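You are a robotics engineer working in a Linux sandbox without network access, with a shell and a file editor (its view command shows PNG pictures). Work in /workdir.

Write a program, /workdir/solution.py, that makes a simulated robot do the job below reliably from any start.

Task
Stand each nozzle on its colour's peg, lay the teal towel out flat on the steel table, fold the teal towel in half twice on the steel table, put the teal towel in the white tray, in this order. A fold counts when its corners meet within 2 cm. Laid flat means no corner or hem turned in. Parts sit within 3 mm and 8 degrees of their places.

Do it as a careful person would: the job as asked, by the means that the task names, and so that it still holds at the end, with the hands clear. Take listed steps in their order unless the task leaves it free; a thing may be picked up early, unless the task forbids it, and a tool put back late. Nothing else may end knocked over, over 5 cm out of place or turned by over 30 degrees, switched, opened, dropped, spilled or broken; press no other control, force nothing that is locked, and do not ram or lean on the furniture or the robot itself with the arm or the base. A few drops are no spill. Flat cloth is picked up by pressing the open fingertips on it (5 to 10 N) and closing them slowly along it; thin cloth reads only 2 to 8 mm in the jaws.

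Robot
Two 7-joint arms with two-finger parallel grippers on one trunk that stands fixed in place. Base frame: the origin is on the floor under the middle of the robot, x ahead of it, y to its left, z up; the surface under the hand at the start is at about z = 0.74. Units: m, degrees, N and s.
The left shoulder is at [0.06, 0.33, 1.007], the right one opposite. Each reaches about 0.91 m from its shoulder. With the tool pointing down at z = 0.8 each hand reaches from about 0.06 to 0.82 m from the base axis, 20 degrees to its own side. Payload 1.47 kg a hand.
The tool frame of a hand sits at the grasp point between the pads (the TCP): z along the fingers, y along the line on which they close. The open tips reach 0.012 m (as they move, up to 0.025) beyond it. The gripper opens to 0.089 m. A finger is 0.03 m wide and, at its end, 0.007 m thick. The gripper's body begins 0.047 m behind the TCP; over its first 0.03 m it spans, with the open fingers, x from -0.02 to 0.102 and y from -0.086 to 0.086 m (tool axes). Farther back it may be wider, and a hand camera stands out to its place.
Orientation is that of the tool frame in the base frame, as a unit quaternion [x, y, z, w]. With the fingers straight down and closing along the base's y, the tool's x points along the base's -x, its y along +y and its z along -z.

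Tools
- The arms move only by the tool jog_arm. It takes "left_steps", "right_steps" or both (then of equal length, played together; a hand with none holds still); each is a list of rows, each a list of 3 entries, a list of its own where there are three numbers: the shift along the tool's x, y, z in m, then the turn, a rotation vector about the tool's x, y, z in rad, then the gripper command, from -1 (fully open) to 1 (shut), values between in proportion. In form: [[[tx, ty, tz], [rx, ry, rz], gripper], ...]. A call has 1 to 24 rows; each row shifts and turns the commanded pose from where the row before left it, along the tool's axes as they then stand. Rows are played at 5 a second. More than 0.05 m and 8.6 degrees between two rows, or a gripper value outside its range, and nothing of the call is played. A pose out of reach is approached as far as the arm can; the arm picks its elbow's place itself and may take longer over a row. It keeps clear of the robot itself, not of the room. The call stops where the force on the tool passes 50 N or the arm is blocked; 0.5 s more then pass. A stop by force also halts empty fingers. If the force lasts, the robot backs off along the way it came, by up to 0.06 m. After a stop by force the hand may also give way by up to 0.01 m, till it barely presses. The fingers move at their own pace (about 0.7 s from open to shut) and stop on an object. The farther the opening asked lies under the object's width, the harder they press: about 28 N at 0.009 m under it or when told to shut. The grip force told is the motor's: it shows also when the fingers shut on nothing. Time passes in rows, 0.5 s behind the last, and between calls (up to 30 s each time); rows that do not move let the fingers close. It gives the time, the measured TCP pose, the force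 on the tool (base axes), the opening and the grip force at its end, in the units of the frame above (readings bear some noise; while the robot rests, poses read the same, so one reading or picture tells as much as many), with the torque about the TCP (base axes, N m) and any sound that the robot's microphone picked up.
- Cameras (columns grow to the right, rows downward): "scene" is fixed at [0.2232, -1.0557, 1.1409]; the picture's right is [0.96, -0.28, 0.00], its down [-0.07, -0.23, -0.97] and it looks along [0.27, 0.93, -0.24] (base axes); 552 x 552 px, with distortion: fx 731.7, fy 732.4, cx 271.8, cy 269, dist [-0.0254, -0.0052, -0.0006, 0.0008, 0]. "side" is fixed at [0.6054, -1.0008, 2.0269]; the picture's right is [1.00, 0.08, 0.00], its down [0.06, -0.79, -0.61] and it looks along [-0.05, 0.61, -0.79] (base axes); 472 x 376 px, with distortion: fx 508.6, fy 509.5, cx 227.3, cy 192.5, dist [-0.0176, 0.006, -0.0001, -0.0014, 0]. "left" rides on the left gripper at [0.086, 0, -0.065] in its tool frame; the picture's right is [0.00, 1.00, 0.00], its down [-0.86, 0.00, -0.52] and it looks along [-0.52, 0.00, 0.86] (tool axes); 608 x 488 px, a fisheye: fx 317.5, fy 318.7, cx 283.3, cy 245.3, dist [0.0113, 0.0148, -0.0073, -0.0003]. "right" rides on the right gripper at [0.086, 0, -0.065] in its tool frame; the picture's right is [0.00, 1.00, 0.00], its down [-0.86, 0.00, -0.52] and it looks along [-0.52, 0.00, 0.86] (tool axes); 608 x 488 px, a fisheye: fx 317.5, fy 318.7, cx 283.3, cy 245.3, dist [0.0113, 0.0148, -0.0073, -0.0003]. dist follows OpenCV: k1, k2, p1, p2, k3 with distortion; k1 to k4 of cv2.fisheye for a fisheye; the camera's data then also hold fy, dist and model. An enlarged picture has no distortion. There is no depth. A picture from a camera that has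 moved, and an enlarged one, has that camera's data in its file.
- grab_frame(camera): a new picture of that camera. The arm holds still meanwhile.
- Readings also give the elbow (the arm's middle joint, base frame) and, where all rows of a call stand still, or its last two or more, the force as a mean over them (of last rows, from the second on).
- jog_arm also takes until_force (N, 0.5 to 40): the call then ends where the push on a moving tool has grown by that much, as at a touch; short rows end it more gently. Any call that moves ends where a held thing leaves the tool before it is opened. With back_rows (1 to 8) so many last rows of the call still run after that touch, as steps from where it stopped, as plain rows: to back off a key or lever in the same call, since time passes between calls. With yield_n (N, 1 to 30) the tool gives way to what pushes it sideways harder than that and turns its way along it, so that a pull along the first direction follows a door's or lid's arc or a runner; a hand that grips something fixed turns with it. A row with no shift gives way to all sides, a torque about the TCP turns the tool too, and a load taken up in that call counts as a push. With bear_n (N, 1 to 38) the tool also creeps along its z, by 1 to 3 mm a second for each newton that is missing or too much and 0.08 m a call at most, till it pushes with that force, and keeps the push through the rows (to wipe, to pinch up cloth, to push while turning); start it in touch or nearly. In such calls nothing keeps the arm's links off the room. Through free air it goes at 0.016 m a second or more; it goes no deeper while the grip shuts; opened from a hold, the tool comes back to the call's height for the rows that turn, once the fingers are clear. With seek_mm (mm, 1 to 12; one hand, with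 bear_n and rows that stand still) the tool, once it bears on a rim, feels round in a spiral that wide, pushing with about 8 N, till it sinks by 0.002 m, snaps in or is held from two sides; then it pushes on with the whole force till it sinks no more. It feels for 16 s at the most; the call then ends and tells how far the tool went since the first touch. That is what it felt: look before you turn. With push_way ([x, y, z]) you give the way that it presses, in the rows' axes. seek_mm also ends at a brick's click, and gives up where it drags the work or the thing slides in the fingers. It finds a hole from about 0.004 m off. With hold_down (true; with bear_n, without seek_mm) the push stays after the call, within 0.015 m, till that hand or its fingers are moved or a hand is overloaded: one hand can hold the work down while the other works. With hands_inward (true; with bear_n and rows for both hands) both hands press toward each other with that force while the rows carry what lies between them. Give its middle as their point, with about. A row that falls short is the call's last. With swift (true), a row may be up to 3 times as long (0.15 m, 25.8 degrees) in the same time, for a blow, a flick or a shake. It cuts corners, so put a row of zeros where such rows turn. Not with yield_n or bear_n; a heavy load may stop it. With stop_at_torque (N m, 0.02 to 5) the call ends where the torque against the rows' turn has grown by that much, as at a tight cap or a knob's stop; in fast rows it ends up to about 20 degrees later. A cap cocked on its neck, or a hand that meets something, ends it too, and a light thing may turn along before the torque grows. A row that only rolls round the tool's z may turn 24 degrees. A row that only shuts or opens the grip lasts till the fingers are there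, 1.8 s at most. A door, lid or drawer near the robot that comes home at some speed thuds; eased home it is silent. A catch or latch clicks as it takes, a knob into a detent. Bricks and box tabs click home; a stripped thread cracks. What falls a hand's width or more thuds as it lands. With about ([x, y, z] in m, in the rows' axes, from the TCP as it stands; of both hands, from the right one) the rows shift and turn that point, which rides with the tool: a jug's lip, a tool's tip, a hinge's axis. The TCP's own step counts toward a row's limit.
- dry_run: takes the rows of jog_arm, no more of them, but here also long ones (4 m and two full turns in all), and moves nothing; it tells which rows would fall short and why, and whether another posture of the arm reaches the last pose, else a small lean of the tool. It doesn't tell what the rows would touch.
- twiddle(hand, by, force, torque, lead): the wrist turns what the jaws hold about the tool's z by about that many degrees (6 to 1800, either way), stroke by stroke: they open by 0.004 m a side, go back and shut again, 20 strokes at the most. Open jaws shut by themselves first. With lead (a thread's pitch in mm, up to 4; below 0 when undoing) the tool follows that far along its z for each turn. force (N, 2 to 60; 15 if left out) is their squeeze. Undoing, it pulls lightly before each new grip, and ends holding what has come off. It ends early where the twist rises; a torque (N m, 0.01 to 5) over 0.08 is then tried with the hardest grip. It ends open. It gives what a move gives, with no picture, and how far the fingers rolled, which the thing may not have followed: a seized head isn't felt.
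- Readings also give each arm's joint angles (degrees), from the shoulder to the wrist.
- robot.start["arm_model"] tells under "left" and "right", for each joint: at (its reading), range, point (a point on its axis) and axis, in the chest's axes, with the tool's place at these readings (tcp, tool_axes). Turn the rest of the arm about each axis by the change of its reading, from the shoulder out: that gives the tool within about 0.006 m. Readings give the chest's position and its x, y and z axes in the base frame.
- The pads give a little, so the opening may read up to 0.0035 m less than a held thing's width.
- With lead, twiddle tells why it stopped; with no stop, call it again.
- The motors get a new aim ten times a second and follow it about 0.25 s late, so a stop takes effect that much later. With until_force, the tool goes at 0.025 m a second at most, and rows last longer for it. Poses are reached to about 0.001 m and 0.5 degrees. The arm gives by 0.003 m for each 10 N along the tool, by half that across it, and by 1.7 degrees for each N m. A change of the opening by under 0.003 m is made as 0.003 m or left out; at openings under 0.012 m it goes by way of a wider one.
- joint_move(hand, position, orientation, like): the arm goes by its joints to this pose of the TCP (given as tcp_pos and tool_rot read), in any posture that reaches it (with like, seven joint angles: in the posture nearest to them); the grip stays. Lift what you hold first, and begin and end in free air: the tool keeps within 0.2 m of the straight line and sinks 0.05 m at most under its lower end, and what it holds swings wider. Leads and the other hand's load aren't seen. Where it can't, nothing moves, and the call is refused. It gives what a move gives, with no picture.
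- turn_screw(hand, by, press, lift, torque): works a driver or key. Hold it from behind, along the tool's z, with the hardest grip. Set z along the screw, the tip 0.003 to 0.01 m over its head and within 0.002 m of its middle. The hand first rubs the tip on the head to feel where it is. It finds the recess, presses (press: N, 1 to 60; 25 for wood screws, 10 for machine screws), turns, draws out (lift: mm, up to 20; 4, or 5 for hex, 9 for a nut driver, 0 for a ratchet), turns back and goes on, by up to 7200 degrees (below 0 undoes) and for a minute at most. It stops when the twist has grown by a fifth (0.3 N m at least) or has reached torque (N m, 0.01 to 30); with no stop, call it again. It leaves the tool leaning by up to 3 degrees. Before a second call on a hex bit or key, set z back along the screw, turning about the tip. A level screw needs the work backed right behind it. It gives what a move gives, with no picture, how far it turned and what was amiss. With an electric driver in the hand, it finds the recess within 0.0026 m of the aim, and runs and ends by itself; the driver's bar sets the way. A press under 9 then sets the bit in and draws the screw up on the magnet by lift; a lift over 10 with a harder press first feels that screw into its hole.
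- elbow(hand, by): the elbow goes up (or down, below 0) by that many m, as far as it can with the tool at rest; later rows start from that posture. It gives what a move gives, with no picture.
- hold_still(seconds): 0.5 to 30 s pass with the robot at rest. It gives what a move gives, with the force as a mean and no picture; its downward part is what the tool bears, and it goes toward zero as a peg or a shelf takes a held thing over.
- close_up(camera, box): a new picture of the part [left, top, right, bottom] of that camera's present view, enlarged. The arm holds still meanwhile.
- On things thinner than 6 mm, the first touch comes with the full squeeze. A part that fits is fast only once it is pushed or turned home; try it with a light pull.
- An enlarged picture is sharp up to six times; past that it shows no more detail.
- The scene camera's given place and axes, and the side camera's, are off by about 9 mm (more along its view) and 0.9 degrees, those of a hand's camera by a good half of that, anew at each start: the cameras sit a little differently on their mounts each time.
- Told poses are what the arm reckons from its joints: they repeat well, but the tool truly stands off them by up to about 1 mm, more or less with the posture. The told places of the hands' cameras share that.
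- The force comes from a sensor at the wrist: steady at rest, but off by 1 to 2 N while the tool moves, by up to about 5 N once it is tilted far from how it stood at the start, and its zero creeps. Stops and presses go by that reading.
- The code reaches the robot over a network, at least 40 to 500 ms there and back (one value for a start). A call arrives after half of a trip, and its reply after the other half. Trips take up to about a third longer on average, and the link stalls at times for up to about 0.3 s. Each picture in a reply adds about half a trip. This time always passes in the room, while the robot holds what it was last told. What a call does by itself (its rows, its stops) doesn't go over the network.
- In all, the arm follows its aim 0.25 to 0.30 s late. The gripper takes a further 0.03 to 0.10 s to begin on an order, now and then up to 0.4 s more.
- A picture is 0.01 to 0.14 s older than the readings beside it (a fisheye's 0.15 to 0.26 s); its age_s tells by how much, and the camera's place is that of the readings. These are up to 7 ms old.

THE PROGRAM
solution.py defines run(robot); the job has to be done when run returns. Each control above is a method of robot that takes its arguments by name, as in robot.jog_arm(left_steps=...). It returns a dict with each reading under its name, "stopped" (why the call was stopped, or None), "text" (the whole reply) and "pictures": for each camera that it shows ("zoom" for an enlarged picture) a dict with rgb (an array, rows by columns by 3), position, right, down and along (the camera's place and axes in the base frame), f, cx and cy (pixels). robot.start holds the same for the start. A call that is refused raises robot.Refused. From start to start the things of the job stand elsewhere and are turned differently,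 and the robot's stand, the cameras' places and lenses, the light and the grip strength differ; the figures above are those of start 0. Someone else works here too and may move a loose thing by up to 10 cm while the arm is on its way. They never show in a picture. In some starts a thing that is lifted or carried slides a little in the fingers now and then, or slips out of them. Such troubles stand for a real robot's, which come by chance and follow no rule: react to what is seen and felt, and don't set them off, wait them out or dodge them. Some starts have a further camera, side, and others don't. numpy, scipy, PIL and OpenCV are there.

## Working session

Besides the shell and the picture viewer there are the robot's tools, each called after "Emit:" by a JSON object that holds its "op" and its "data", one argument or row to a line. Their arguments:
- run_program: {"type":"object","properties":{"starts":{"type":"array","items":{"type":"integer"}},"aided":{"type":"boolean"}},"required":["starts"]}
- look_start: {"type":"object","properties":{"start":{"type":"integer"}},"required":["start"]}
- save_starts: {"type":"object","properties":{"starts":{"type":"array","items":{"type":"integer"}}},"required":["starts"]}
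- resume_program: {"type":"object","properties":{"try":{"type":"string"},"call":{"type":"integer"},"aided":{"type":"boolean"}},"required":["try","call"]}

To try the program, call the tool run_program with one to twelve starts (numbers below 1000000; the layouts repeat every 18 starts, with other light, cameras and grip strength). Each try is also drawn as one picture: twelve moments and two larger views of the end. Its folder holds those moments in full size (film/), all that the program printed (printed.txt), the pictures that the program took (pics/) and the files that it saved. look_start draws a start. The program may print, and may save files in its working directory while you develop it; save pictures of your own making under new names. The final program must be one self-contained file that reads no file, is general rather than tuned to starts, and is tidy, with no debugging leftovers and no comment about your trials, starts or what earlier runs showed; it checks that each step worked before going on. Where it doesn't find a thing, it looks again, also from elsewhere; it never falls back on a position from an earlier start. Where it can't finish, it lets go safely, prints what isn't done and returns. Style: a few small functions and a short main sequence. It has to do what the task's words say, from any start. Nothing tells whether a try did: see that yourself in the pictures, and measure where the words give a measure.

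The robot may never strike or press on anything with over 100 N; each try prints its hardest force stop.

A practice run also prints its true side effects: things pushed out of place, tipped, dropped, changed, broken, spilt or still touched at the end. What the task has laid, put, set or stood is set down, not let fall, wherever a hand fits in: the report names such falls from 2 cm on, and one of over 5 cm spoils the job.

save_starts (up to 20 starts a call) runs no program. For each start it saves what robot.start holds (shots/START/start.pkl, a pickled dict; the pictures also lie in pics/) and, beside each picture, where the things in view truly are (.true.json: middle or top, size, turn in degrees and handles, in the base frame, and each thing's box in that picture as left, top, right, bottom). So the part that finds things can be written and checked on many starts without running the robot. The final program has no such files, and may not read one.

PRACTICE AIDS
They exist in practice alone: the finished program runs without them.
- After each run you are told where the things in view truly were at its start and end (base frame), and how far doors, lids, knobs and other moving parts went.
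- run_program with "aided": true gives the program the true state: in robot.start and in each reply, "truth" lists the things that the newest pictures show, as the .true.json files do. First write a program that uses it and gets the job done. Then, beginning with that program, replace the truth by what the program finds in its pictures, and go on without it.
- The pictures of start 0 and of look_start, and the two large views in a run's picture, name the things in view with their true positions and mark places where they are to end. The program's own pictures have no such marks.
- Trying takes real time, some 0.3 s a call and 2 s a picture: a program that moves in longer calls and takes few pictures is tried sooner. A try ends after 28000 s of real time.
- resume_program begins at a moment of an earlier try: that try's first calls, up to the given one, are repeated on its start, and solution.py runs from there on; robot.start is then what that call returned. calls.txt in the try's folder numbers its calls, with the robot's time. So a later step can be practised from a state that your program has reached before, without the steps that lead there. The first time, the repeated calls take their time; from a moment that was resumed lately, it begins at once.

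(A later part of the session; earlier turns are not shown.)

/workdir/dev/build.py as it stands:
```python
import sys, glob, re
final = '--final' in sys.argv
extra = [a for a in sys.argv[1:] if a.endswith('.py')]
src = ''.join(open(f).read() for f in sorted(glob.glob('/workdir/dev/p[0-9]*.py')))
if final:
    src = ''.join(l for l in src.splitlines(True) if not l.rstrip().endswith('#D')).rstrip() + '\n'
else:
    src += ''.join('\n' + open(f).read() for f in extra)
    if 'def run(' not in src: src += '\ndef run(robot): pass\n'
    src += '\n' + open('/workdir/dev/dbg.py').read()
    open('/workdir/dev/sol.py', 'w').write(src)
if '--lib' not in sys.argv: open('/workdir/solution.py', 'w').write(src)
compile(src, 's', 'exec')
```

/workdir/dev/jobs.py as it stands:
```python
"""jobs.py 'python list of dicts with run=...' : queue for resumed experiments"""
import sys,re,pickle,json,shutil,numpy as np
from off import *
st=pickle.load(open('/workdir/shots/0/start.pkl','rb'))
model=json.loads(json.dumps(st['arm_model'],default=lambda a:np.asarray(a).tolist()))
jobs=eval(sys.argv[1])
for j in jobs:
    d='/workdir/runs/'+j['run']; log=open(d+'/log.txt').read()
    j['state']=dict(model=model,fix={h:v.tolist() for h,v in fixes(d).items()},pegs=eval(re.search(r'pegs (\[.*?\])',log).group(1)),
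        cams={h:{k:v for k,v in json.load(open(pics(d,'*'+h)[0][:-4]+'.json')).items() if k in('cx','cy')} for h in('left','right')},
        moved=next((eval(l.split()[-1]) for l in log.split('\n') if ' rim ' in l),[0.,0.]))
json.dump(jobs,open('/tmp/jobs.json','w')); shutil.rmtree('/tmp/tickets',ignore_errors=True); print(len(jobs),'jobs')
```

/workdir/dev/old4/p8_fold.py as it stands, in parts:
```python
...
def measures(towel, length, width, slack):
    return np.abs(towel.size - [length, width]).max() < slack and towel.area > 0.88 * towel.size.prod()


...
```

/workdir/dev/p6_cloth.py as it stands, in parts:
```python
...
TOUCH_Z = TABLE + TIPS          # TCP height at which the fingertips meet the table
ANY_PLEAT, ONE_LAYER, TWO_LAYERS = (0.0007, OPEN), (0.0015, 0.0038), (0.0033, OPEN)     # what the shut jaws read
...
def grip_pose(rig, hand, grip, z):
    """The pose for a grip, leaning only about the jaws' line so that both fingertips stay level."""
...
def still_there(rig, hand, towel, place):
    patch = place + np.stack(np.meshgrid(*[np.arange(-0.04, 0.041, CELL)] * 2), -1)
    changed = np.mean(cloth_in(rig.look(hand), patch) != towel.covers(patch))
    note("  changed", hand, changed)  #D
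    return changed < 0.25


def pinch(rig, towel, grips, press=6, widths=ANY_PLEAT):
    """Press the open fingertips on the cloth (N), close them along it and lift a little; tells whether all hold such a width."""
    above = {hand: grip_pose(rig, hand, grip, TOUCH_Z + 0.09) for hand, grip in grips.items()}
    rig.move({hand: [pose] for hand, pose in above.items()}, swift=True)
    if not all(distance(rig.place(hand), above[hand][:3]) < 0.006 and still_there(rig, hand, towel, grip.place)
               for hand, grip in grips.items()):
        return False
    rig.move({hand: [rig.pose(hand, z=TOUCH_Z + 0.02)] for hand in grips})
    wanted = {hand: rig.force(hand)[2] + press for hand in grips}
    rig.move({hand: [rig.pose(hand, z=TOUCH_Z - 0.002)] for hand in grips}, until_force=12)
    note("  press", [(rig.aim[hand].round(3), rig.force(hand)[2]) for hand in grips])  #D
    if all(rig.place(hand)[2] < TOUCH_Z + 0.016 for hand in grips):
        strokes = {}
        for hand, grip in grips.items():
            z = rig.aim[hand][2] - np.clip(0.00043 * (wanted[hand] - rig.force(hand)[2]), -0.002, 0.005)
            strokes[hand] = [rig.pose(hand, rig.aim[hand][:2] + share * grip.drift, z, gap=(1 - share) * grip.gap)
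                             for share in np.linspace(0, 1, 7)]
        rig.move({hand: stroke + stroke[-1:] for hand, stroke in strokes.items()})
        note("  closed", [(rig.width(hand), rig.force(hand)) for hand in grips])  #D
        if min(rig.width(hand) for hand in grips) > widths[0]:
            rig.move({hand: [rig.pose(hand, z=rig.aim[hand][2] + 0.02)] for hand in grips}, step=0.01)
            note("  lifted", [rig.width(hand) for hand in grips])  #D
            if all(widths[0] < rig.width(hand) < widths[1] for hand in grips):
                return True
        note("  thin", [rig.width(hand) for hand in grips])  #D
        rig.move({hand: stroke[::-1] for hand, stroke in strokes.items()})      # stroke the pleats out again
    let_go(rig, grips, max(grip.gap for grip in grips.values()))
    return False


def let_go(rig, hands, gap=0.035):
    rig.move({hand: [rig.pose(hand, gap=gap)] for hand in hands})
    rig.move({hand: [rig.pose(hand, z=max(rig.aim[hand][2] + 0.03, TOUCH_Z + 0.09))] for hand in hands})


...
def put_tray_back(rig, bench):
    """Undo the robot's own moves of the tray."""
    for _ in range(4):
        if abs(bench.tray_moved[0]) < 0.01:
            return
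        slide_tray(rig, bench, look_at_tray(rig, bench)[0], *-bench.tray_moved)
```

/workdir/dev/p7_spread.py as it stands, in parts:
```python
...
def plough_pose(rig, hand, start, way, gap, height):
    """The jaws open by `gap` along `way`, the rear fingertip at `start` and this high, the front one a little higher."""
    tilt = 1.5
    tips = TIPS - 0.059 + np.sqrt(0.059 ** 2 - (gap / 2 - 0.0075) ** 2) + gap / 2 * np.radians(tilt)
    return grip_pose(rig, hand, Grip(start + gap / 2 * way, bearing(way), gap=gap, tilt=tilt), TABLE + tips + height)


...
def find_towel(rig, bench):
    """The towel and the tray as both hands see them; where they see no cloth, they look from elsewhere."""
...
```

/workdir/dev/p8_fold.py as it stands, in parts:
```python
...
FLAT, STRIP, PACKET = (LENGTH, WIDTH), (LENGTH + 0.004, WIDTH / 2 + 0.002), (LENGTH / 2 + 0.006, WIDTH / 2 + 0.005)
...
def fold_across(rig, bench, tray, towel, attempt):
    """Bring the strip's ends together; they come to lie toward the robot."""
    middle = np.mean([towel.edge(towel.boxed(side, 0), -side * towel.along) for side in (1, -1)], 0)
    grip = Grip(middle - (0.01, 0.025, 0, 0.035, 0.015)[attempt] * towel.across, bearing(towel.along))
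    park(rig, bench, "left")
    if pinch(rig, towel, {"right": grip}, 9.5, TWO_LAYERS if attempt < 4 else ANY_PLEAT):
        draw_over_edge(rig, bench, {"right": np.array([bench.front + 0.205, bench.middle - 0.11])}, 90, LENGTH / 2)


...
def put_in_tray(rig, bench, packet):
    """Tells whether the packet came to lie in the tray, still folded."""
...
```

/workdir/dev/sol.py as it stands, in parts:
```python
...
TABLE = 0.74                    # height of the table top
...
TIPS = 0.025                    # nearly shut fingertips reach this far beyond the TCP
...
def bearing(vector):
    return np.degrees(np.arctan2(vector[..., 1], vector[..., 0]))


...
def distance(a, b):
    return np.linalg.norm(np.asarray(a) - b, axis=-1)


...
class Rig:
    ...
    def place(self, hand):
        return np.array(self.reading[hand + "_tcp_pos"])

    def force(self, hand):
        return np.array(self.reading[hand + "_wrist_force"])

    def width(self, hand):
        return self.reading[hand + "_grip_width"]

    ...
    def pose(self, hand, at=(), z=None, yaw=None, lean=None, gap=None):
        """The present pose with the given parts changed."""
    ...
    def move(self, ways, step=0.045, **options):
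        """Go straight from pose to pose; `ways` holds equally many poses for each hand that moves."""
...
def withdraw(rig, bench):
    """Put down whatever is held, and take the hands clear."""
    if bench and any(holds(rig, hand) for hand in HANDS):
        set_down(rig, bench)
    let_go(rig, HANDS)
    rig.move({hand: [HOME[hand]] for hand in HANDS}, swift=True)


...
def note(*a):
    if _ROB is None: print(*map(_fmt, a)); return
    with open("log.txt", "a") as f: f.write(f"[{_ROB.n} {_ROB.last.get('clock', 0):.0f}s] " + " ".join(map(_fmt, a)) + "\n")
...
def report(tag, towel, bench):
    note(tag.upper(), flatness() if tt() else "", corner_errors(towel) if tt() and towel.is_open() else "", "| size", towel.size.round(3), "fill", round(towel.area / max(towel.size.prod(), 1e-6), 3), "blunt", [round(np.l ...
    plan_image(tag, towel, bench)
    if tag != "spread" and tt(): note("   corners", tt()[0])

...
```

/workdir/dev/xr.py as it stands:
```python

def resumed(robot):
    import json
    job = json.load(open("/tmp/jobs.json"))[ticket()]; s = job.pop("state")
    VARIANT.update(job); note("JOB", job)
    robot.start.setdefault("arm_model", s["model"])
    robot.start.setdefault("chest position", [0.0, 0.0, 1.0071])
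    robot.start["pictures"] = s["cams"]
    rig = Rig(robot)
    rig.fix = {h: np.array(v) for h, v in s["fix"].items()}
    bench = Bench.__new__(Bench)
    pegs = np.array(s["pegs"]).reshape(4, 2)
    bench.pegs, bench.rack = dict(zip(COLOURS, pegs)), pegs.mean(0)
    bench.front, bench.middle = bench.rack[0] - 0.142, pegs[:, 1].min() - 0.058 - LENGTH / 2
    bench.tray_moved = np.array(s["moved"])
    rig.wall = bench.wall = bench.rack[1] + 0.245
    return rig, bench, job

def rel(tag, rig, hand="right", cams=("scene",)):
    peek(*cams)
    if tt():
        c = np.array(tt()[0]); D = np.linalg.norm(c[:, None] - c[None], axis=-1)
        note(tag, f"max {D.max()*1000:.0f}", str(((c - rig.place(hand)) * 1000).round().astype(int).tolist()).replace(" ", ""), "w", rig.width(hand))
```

```bash
cd /workdir/runs; for r in 035 036 037; do grep -v corners ${r}_start67/log.txt | cut -c1-220; done
```

```text
[0 309s] JOB {run:026_start67 trials:[[0,0.01,0.04,11,steps],[0.08,0.01,0.055,9.5,smooth],[-0.08,0.01,0.04,9.5,smooth]]}
[3 312s] FOLD1 sides 6 17 | 393 383 | 388 389 z[1, 3, 16, 10] open 0.5  | size [0.397,0.136] fill 0.955 blunt  flaws [5,16,8,13]
[12 328s] TRIAL 0.04 11 steps [4.2,8.9,10.5] [[0.0021,27.5],9.9,3.3,[0.0021,28.],[0.0021,28.2]]
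[13 328s]   up max 368 [[-45,-188,-48],[-57,-179,-49],[-57,177,-41],[-37,180,-39]] w 0.0021
[24 346s] TRIAL 0.055 9.5 smooth [2.5,7.3,8.6] [[0.012,27.9],7.3,3.9,[0.0117,27.9],[0.0117,28.]]
[25 346s]   up max 344 [[-52,-258,-49],[-64,-246,-50],[-65,74,-48],[-40,87,-40]] w 0.0117
[36 362s] TRIAL 0.04 9.5 smooth [5.7,8.3,8.7] [[0.0021,21.4],8.,3.7,[0.0021,20.7],[0.0021,21.4]]
[37 362s]   up max 360 [[-46,-96,-50],[-52,-74,-50],[-63,252,-49],[-38,264,-41]] w 0.0021
[43 367s] FOLD1 sides 28 29 | 338 373 | 362 351 z[3, 1, 3, 11] open 0.47  | size [0.378,0.14] fill 0.911 blunt  flaws [17,29,4,40,25]
[0 309s] JOB {run:026_start67 trials:[[0,0.01,0.055,9.5,smooth],[0.08,0.01,0.04,9.5,jump],[-0.08,0.01,0.07,9.5,smooth]]}
[3 312s] FOLD1 sides 6 17 | 393 383 | 388 389 z[1, 3, 16, 10] open 0.5  | size [0.397,0.136] fill 0.955 blunt  flaws [5,16,8,12]
[12 330s] TRIAL 0.055 9.5 smooth [1.7,8.1,7.9] [[0.0048,27.9],7.3,4.,[0.0048,28.1],[0.0048,27.9]]
[13 330s]   up max 349 [[-53,-172,-51],[-56,-176,-49],[-53,173,-36],[-38,169,-42]] w 0.0048
[24 345s] TRIAL 0.04 9.5 jump [3.4,7.2,8.8] [[0.0033,27.2],7.7,3.3,[0.0033,28.],[0.0033,28.]]
[25 345s]   up max 358 [[-53,-257,-49],[-55,-261,-47],[-45,97,-36],[-28,92,-40]] w 0.0033
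[36 366s] TRIAL 0.07 9.5 smooth [-0.3,5.,7.9] [[0.0048,6.9],7.1,8.7,[0.0048,7.],[0.0048,6.9]]
[37 366s]   up max 311 [[-50,-54,-51],[-53,-58,-49],[-50,253,-38],[-33,250,-42]] w 0.0048
[43 374s] FOLD1 sides 5 17 | 355 348 | 351 353 z[1, 3, 14, 10] open 0.46  | size [0.359,0.142] fill 0.942 blunt  flaws [5,14,6,15]
[0 309s] JOB {run:026_start67 trials:[[0,0.01,0.055,7,jump],[0.08,0.01,0.055,12,jump],[-0.08,0.01,0.055,9.5,steps]]}
[3 312s] FOLD1 sides 6 17 | 393 383 | 388 389 z[1, 3, 16, 10] open 0.5  | size [0.397,0.136] fill 0.955 blunt  flaws [5,16,8,12]
[12 329s] TRIAL 0.055 7 jump [1.3,6.4,6.7] [[0.0048,27.9],6.2,3.7,[0.0048,28.1],[0.0048,27.9]]
[13 329s]   up max 347 [[-56,-171,-53],[-59,-175,-51],[-54,172,-38],[-39,168,-44]] w 0.0048
[24 344s] TRIAL 0.055 12 jump [1.3,6.8,9.7] [[0.0039,27.2],8.5,2.4,[0.0039,28.],[0.0039,28.]]
[25 344s]   up max 344 [[-57,-256,-48],[-60,-260,-46],[-72,67,-48],[-41,83,-38]] w 0.0039
[36 359s] TRIAL 0.055 9.5 steps [3.,8.9,8.3] [[0.0051,20.9],7.3,3.2,[0.0051,21.1],[0.0051,20.7]]
[37 359s]   up max 344 [[-54,-73,-50],[-57,-76,-48],[-69,256,-50],[-37,267,-40]] w 0.0051
[43 364s] FOLD1 sides 5 35 | 356 363 | 352 368 z[1, 3, 1, 11] open 0.47  | size [0.372,0.146] fill 0.908 blunt  flaws [9,12,8,22]
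```

```bash
cd /workdir/runs; grep -h -B1 STOP 035_start67/trace.txt 036_start67/trace.txt | sed 's/ e\[[^|S]*/ /' | cut -c1-330; grep -c "STOP.*50 N" 026_start*/trace.txt; grep -h -o "STOP [a-z ]*" 026_start*/trace.txt | sort | uniq -c
```

```text
13 grab_frame t=328.1 w=217 {camera:scene}  T[[0.51,-0.22,0.742],[0.498,-0.211,0.741],[0.498,0.145,0.749],[0.518,0.148,0.751]] 0.47
14 jog_arm t=329.4 w=222 {right_steps:4} r:[0.5563,-0.0316,0.7676] F[-0.1,0.4,0.8] g0.0096/1.2 STOP stopped in row 2 (right hand): the force on the tool passed its limit at 50 N (the readings are from after the stop); the commanded pose is now the measured one | stops so far: 1, the hardest at 50 N | stopped in row 2 (right hand
--
25 grab_frame t=345.5 w=269 {camera:scene}  T[[0.504,-0.209,0.742],[0.492,-0.198,0.741],[0.491,0.123,0.743],[0.516,0.135,0.751]] 0.44
26 jog_arm t=346.8 w=274 {right_steps:7} r:[0.556,0.049,0.7678] F[-0.1,0.6,0.1] g0.0228/0.0 STOP stopped in row 3 (right hand): the force on the tool passed its limit at 50 N (the readings are from after the stop); the commanded pose is now the measured one | stops so far: 2, the hardest at 50 N | stopped in row 3 (right hand): 
--
37 grab_frame t=361.8 w=323 {camera:scene}  T[[0.508,-0.208,0.742],[0.502,-0.186,0.742],[0.491,0.14,0.743],[0.516,0.152,0.751]] 0.44
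38 jog_arm t=363.1 w=328 {right_steps:7} r:[0.5543,-0.111,0.7675] F[0.1,0.3,1.3] g0.006/0.1 STOP stopped in row 2 (right hand): the force on the tool passed its limit at 50 N (the readings are from after the stop); the commanded pose is now the measured one | stops so far: 3, the hardest at 50 N | stopped in row 2 (right hand): 
--
13 grab_frame t=329.7 w=61 {camera:scene}  T[[0.501,-0.204,0.741],[0.498,-0.208,0.743],[0.501,0.141,0.756],[0.516,0.137,0.75]] 0.44
14 jog_arm t=330.9 w=66 {right_steps:7} r:[0.5552,-0.0313,0.7672] F[0.2,0.2,1.6] g0.0096/0.1 STOP stopped in row 2 (right hand): the force on the tool passed its limit at 50 N (the readings are from after the stop); the commanded pose is now the measured one | stops so far: 1, the hardest at 50 N | stopped in row 2 (right hand):
--
25 grab_frame t=344.9 w=109 {camera:scene}  T[[0.505,-0.209,0.741],[0.503,-0.213,0.743],[0.513,0.145,0.754],[0.53,0.14,0.75]] 0.45
26 jog_arm t=346.1 w=115 {right_steps:4} r:[0.5583,0.0491,0.7678] F[-0.4,0.0,2.1] g0.0177/3.1 STOP stopped in row 2 (right hand): the force on the tool passed its limit at 50 N (the readings are from after the stop); the commanded pose is now the measured one | stops so far: 2, the hardest at 50 N | stopped in row 2 (right hand)
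--
39 jog_arm t=370.9 w=200 {right_steps:1} r:[0.5557,-0.1109,0.761] F[-1.1,0.2,10.6] g0.0681/3.6 | stops so far: 2, the hardest at 50 N
40 jog_arm t=372.2 w=203 {right_steps:3} r:[0.5541,-0.1123,0.8395] F[-0.2,0.3,-0.4] g0.0696/0.1 STOP stopped in row 3 (right hand): the held thing left the tool; the commanded pose is now the measured one | stops so far: 2, the hardest at 50 N | stopped in row 3 (right hand): the held thing left the tool; the commanded pose is n
026_start54/trace.txt:0
026_start57/trace.txt:0
026_start58/trace.txt:0
026_start60/trace.txt:0
026_start61/trace.txt:0
026_start62/trace.txt:0
026_start63/trace.txt:0
026_start64/trace.txt:0
026_start65/trace.txt:0
026_start66/trace.txt:0
026_start67/trace.txt:0
026_start71/trace.txt:0
    156 STOP stopped in row 
```

```bash
cd /workdir/dev; python - <<'E'
s=open('p6_cloth.py').read()
old=s[s.index("def pinch(rig"):s.index("def let_go")]
new='''def finger_reach(gap):
    """How far the fingertips reach beyond the TCP at this opening."""
    return TIPS - 0.059 + np.sqrt(0.059 ** 2 - (gap / 2 - 0.0075) ** 2)


def closing_stroke(rig, hand, grip, press):
    """The poses in which fingertips that touch the cloth close along it, while the wrist reads this upward force."""
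    level = rig.aim[hand][2] - finger_reach(grip.gap) - np.clip(0.00055 * (press - rig.force(hand)[2]), -0.002, 0.005)
    return [rig.pose(hand, rig.aim[hand][:2] + (1 - gap / grip.gap) * grip.drift, level + finger_reach(gap), gap=gap)
            for gap in np.linspace(grip.gap, 0, round(grip.gap / 0.0065) + 1)]


def pinch(rig, towel, grips, press=6, widths=ANY_PLEAT):
    """Press the open fingertips on the cloth (N), close them along it and lift a little; tells whether all hold such a width."""
    above = {hand: grip_pose(rig, hand, grip, TOUCH_Z + 0.09) for hand, grip in grips.items()}
    rig.move({hand: [pose] for hand, pose in above.items()}, swift=True)
    if not all(distance(rig.place(hand), above[hand][:3]) < 0.006 and still_there(rig, hand, towel, grip.place)
               for hand, grip in grips.items()):
        return False
    rig.move({hand: [rig.pose(hand, z=TOUCH_Z + 0.02)] for hand in grips})
    wanted = {hand: rig.force(hand)[2] + press for hand in grips}
    rig.move({hand: [rig.pose(hand, z=TABLE + finger_reach(grip.gap) - 0.001)] for hand, grip in grips.items()}, until_force=12)
    note("  press", [(rig.aim[hand].round(3), rig.force(hand)[2]) for hand in grips])  #D
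    if all(rig.place(hand)[2] < TOUCH_Z + 0.016 for hand in grips):
        strokes = {hand: closing_stroke(rig, hand, grip, wanted[hand]) for hand, grip in grips.items()}
        rig.move({hand: stroke + stroke[-1:] for hand, stroke in strokes.items()})
        note("  closed", [(rig.width(hand), rig.force(hand)) for hand in grips])  #D
        if min(rig.width(hand) for hand in grips) > widths[0]:
            rig.move({hand: [rig.pose(hand, z=rig.aim[hand][2] + 0.02)] for hand in grips}, step=0.01)
            note("  lifted", [rig.width(hand) for hand in grips])  #D
            if all(widths[0] < rig.width(hand) < widths[1] for hand in grips):
                return True
        note("  thin", [rig.width(hand) for hand in grips])  #D
        rig.move({hand: stroke[::-1] for hand, stroke in strokes.items()}, step=0.005)      # stroke the pleats out again
    let_go(rig, grips, max(grip.gap for grip in grips.values()))
    return False


'''
s=s.replace(old,new); open('p6_cloth.py','w').write(s)
s=open('p7_spread.py').read()
s=s.replace('''    tips = TIPS - 0.059 + np.sqrt(0.059 ** 2 - (gap / 2 - 0.0075) ** 2) + gap / 2 * np.radians(tilt)
''','''    tips = finger_reach(gap) + gap / 2 * np.radians(tilt)
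''')
open('p7_spread.py','w').write(s)
s=open('p8_fold.py').read()
s=s.replace("[attempt] * towel.across, bearing(towel.along))","[attempt] * towel.across, bearing(towel.along), gap=0.058)").replace('{"right": grip}, 9.5, TWO','{"right": grip}, 8.5, TWO')
open('p8_fold.py','w').write(s)
E
cat > x4.py <<'E'

def run(robot):
    rig, bench, J = resumed(robot)
    towel, tray = find_towel(rig, bench); report("fold1", towel, bench)
    fold_across(rig, bench, tray, towel, J.get("attempt", 0))
    packet, tray = find_towel(rig, bench); report("fold2", packet, bench)
    note("result", packet.measures(*PACKET), put_in_tray(rig, bench, packet))
    put_tray_back(rig, bench)
    withdraw(rig, bench)
E
python build.py --lib && python fake.py "[heap,heap,tri,tri,flat,strip,packet,intray]" 3; python jobs.py '[dict(run="026_start67"),dict(run="026_start67",attempt=1)]'; python build.py xr.py x4.py
```

```text
[94 0s] END   | size [0.204,0.144] fill 1.01 blunt  flaws [6,6,6,6]
[96 0s] tray 0.0697 [0.614,-0.404] 0. None
[101 0s]   rim 0.0035 [0.0,0.0,0.0] [-0.0,0.0]
Done.
2 jobs
```

Emit:
{"op": "resume_program", "data": {
  "try": "034_start67",
  "call": 187,
  "aided": true
}}

```text
start 67: the program ran to its end; ended at 398 s after 48 calls; force stops 0; side effects: none; picture: runs/038_start67/film.png
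truly, at the start (base frame, m): red flow nozzle middle [0.532, 0.192, 0.762], turned -171.0 degrees; yellow flow nozzle middle [0.476, 0.205, 0.762], turned 87.0 degrees; green flow nozzle middle [0.484, 0.387, 0.762], turned -80.0 degrees; blue flow nozzle middle [0.5, 0.474, 0.762], turned 64.0 degrees; teal towel middle [0.642, -0.033, 0.762], its own corners [[0.594, -0.039, 0.741], [0.567, -0.155, 0.741], [0.648, -0.129, 0.75], [0.756, 0.084, 0.741]], 32% lying open; steel table top [0.735, 0.0, 0.74], turned -90.0 degrees; white tray top [0.615, -0.315, 0.744], turned -90.0 degrees
truly, at the end (base frame, m): red flow nozzle middle [0.59, 0.385, 0.772], turned -170.0 degrees; yellow flow nozzle middle [0.589, 0.332, 0.772], turned 81.0 degrees; green flow nozzle middle [0.591, 0.278, 0.772], turned -79.0 degrees; blue flow nozzle middle [0.591, 0.224, 0.772], turned 64.0 degrees; teal towel middle [0.609, -0.321, 0.748], its own corners [[0.514, -0.377, 0.747], [0.513, -0.379, 0.745], [0.514, -0.394, 0.749], [0.511, -0.374, 0.753]], 27% lying open; steel table top [0.735, 0.0, 0.74], turned -90.0 degrees; white tray top [0.615, -0.317, 0.744], turned -90.0 degrees; white tray middle [0.615, -0.317, 0.752], turned -90.0 degrees; bench multimeter range knob middle [0.629, -0.588, 0.949], turned to 0.0 degrees (shut 0.0, open 180.0); cordless soldering iron middle [0.402, -0.63, 0.909], turned -6.0 degrees
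truly, parts that move: bench multimeter range knob turns from 0 (shut) to 180 (open) degrees: 0 at the start, 0 to 0 on the way, 0 at the end
```

```bash
cd /workdir/runs; cat 038_start67/log.txt | cut -c1-220; python ../dev/f3.py 38
```

```text
[0 309s] JOB {run:026_start67}
[3 312s] FOLD1 sides 6 17 | 393 383 | 388 389 z[1, 3, 16, 10] open 0.5  | size [0.397,0.136] fill 0.955 blunt  flaws [5,16,8,12]
[3 312s]    corners [[0.502,-0.226,0.741],[0.499,-0.231,0.743],[0.504,0.162,0.756],[0.519,0.157,0.75]]
[6 318s]   changed right 0.
[8 322s]   press [[[0.556,-0.032,0.76,-181.343,0.0,0.0,0.058],3.9]]
[9 330s]   closed [[0.0051,[-0.5,0.2,5.7]]]
[10 332s]   lifted [0.0051]
[14 343s]   drawn [0.0051]
[19 348s] FOLD2 sides 6 21 | 20 8 | 24 9 z[2, 1, 6, 9] open 0.27  | size [0.2,0.153] fill 0.923 blunt  flaws [6,6,30,21,44]
[19 348s]    corners [[0.477,-0.191,0.742],[0.48,-0.196,0.741],[0.479,-0.215,0.746],[0.477,-0.194,0.749]]
[22 353s] tray 0.0524 [0.616,-0.38] 0. {name:white tray top:[0.616,-0.38,0.744] size:[0.232,0.262] yaw:-90.}
[24 357s]   changed right 0.0119
[26 361s]   press [[[0.668,-0.131,0.764,-87.797,0.0,0.0,0.03],5.2]]
[27 363s]   closed [[0.0063,[1.6,0.7,6.9]]]
[28 364s]   lifted [0.006]
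[32 375s]   drawn [0.006]
[36 379s] tray 0.051 [0.616,-0.38] 0. {name:white tray top:[0.616,-0.38,0.744] size:[0.232,0.262] yaw:-90.}
[36 379s] END sides 3 21 | 16 7 | 17 9 z[7, 5, 9, 12] open 0.27  | size [0.204,0.151] fill 0.965 blunt  flaws [7,20,12,26]
[36 379s]    corners [[0.514,-0.44,0.747],[0.513,-0.442,0.745],[0.514,-0.457,0.749],[0.511,-0.436,0.752]]
[36 379s] result True True
[38 381s] tray 0.052 [0.616,-0.38] 0. {name:white tray top:[0.616,-0.38,0.744] size:[0.232,0.262] yaw:-90.}
[43 391s]   rim 0.0027 [0.0,0.0,-0.3] [0.0,0.0]
038_start67  {run:026_start67}
   3 F1 top-bottom [-3,-5,2] [-15,5,6] [0.397,0.136] fill 0.955 
   19 FOLD2 max 24 [[2,-1,1],[-1,4,2],[1,-20,6],[-1,1,9]] [0.2,0.153] fill 0.923 lifted [0.0051]
   36 END max 21 [[0,-1,5],[0,1,7],[0,-16,9],[-2,5,12]] [0.204,0.151] fill 0.965 lifted [0.006]
```

```bash
cd /workdir/runs; ls 038_start67/pics | tail -22 | grep png; python - <<'E'
import cv2,numpy as np,glob
d='/workdir/runs/038_start67/'
p=sorted(glob.glob(d+'pics/*.png'))
ims=[cv2.resize(cv2.imread(n),(608,488)) for n in (d+'d003_fold1.png',d+'d019_fold2.png',d+'d036_end.png',p[-6],p[-5],p[-2])]
cv2.imwrite('/workdir/pics/v.png',np.vstack([np.hstack(ims[:3]),np.hstack(ims[3:])]))
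E
```

```text
227_left.png
228_right.png
231_right.png
245_left.png
246_right.png
249_right.png
251_right.png
264_right.png
266_right.png
```

View /workdir/pics/v.png

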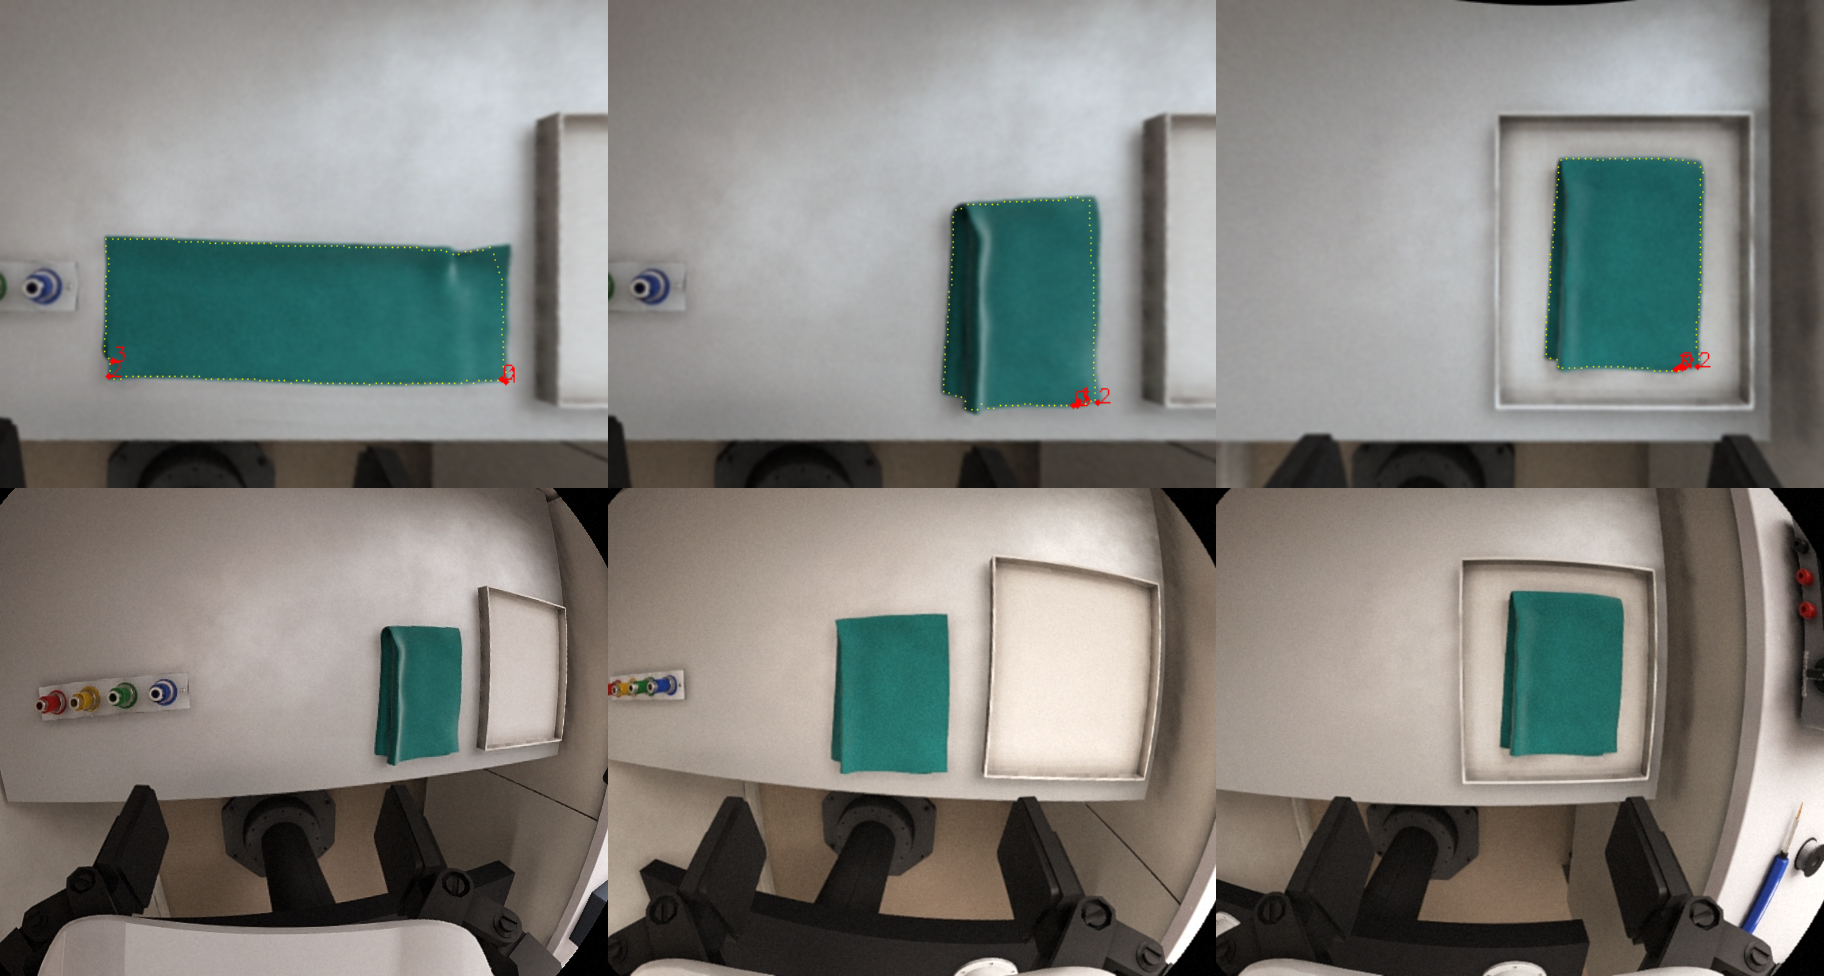

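```bash
cd /workdir/dev; python build.py; rm -rf /tmp/tickets
```

```text
(no output)
```

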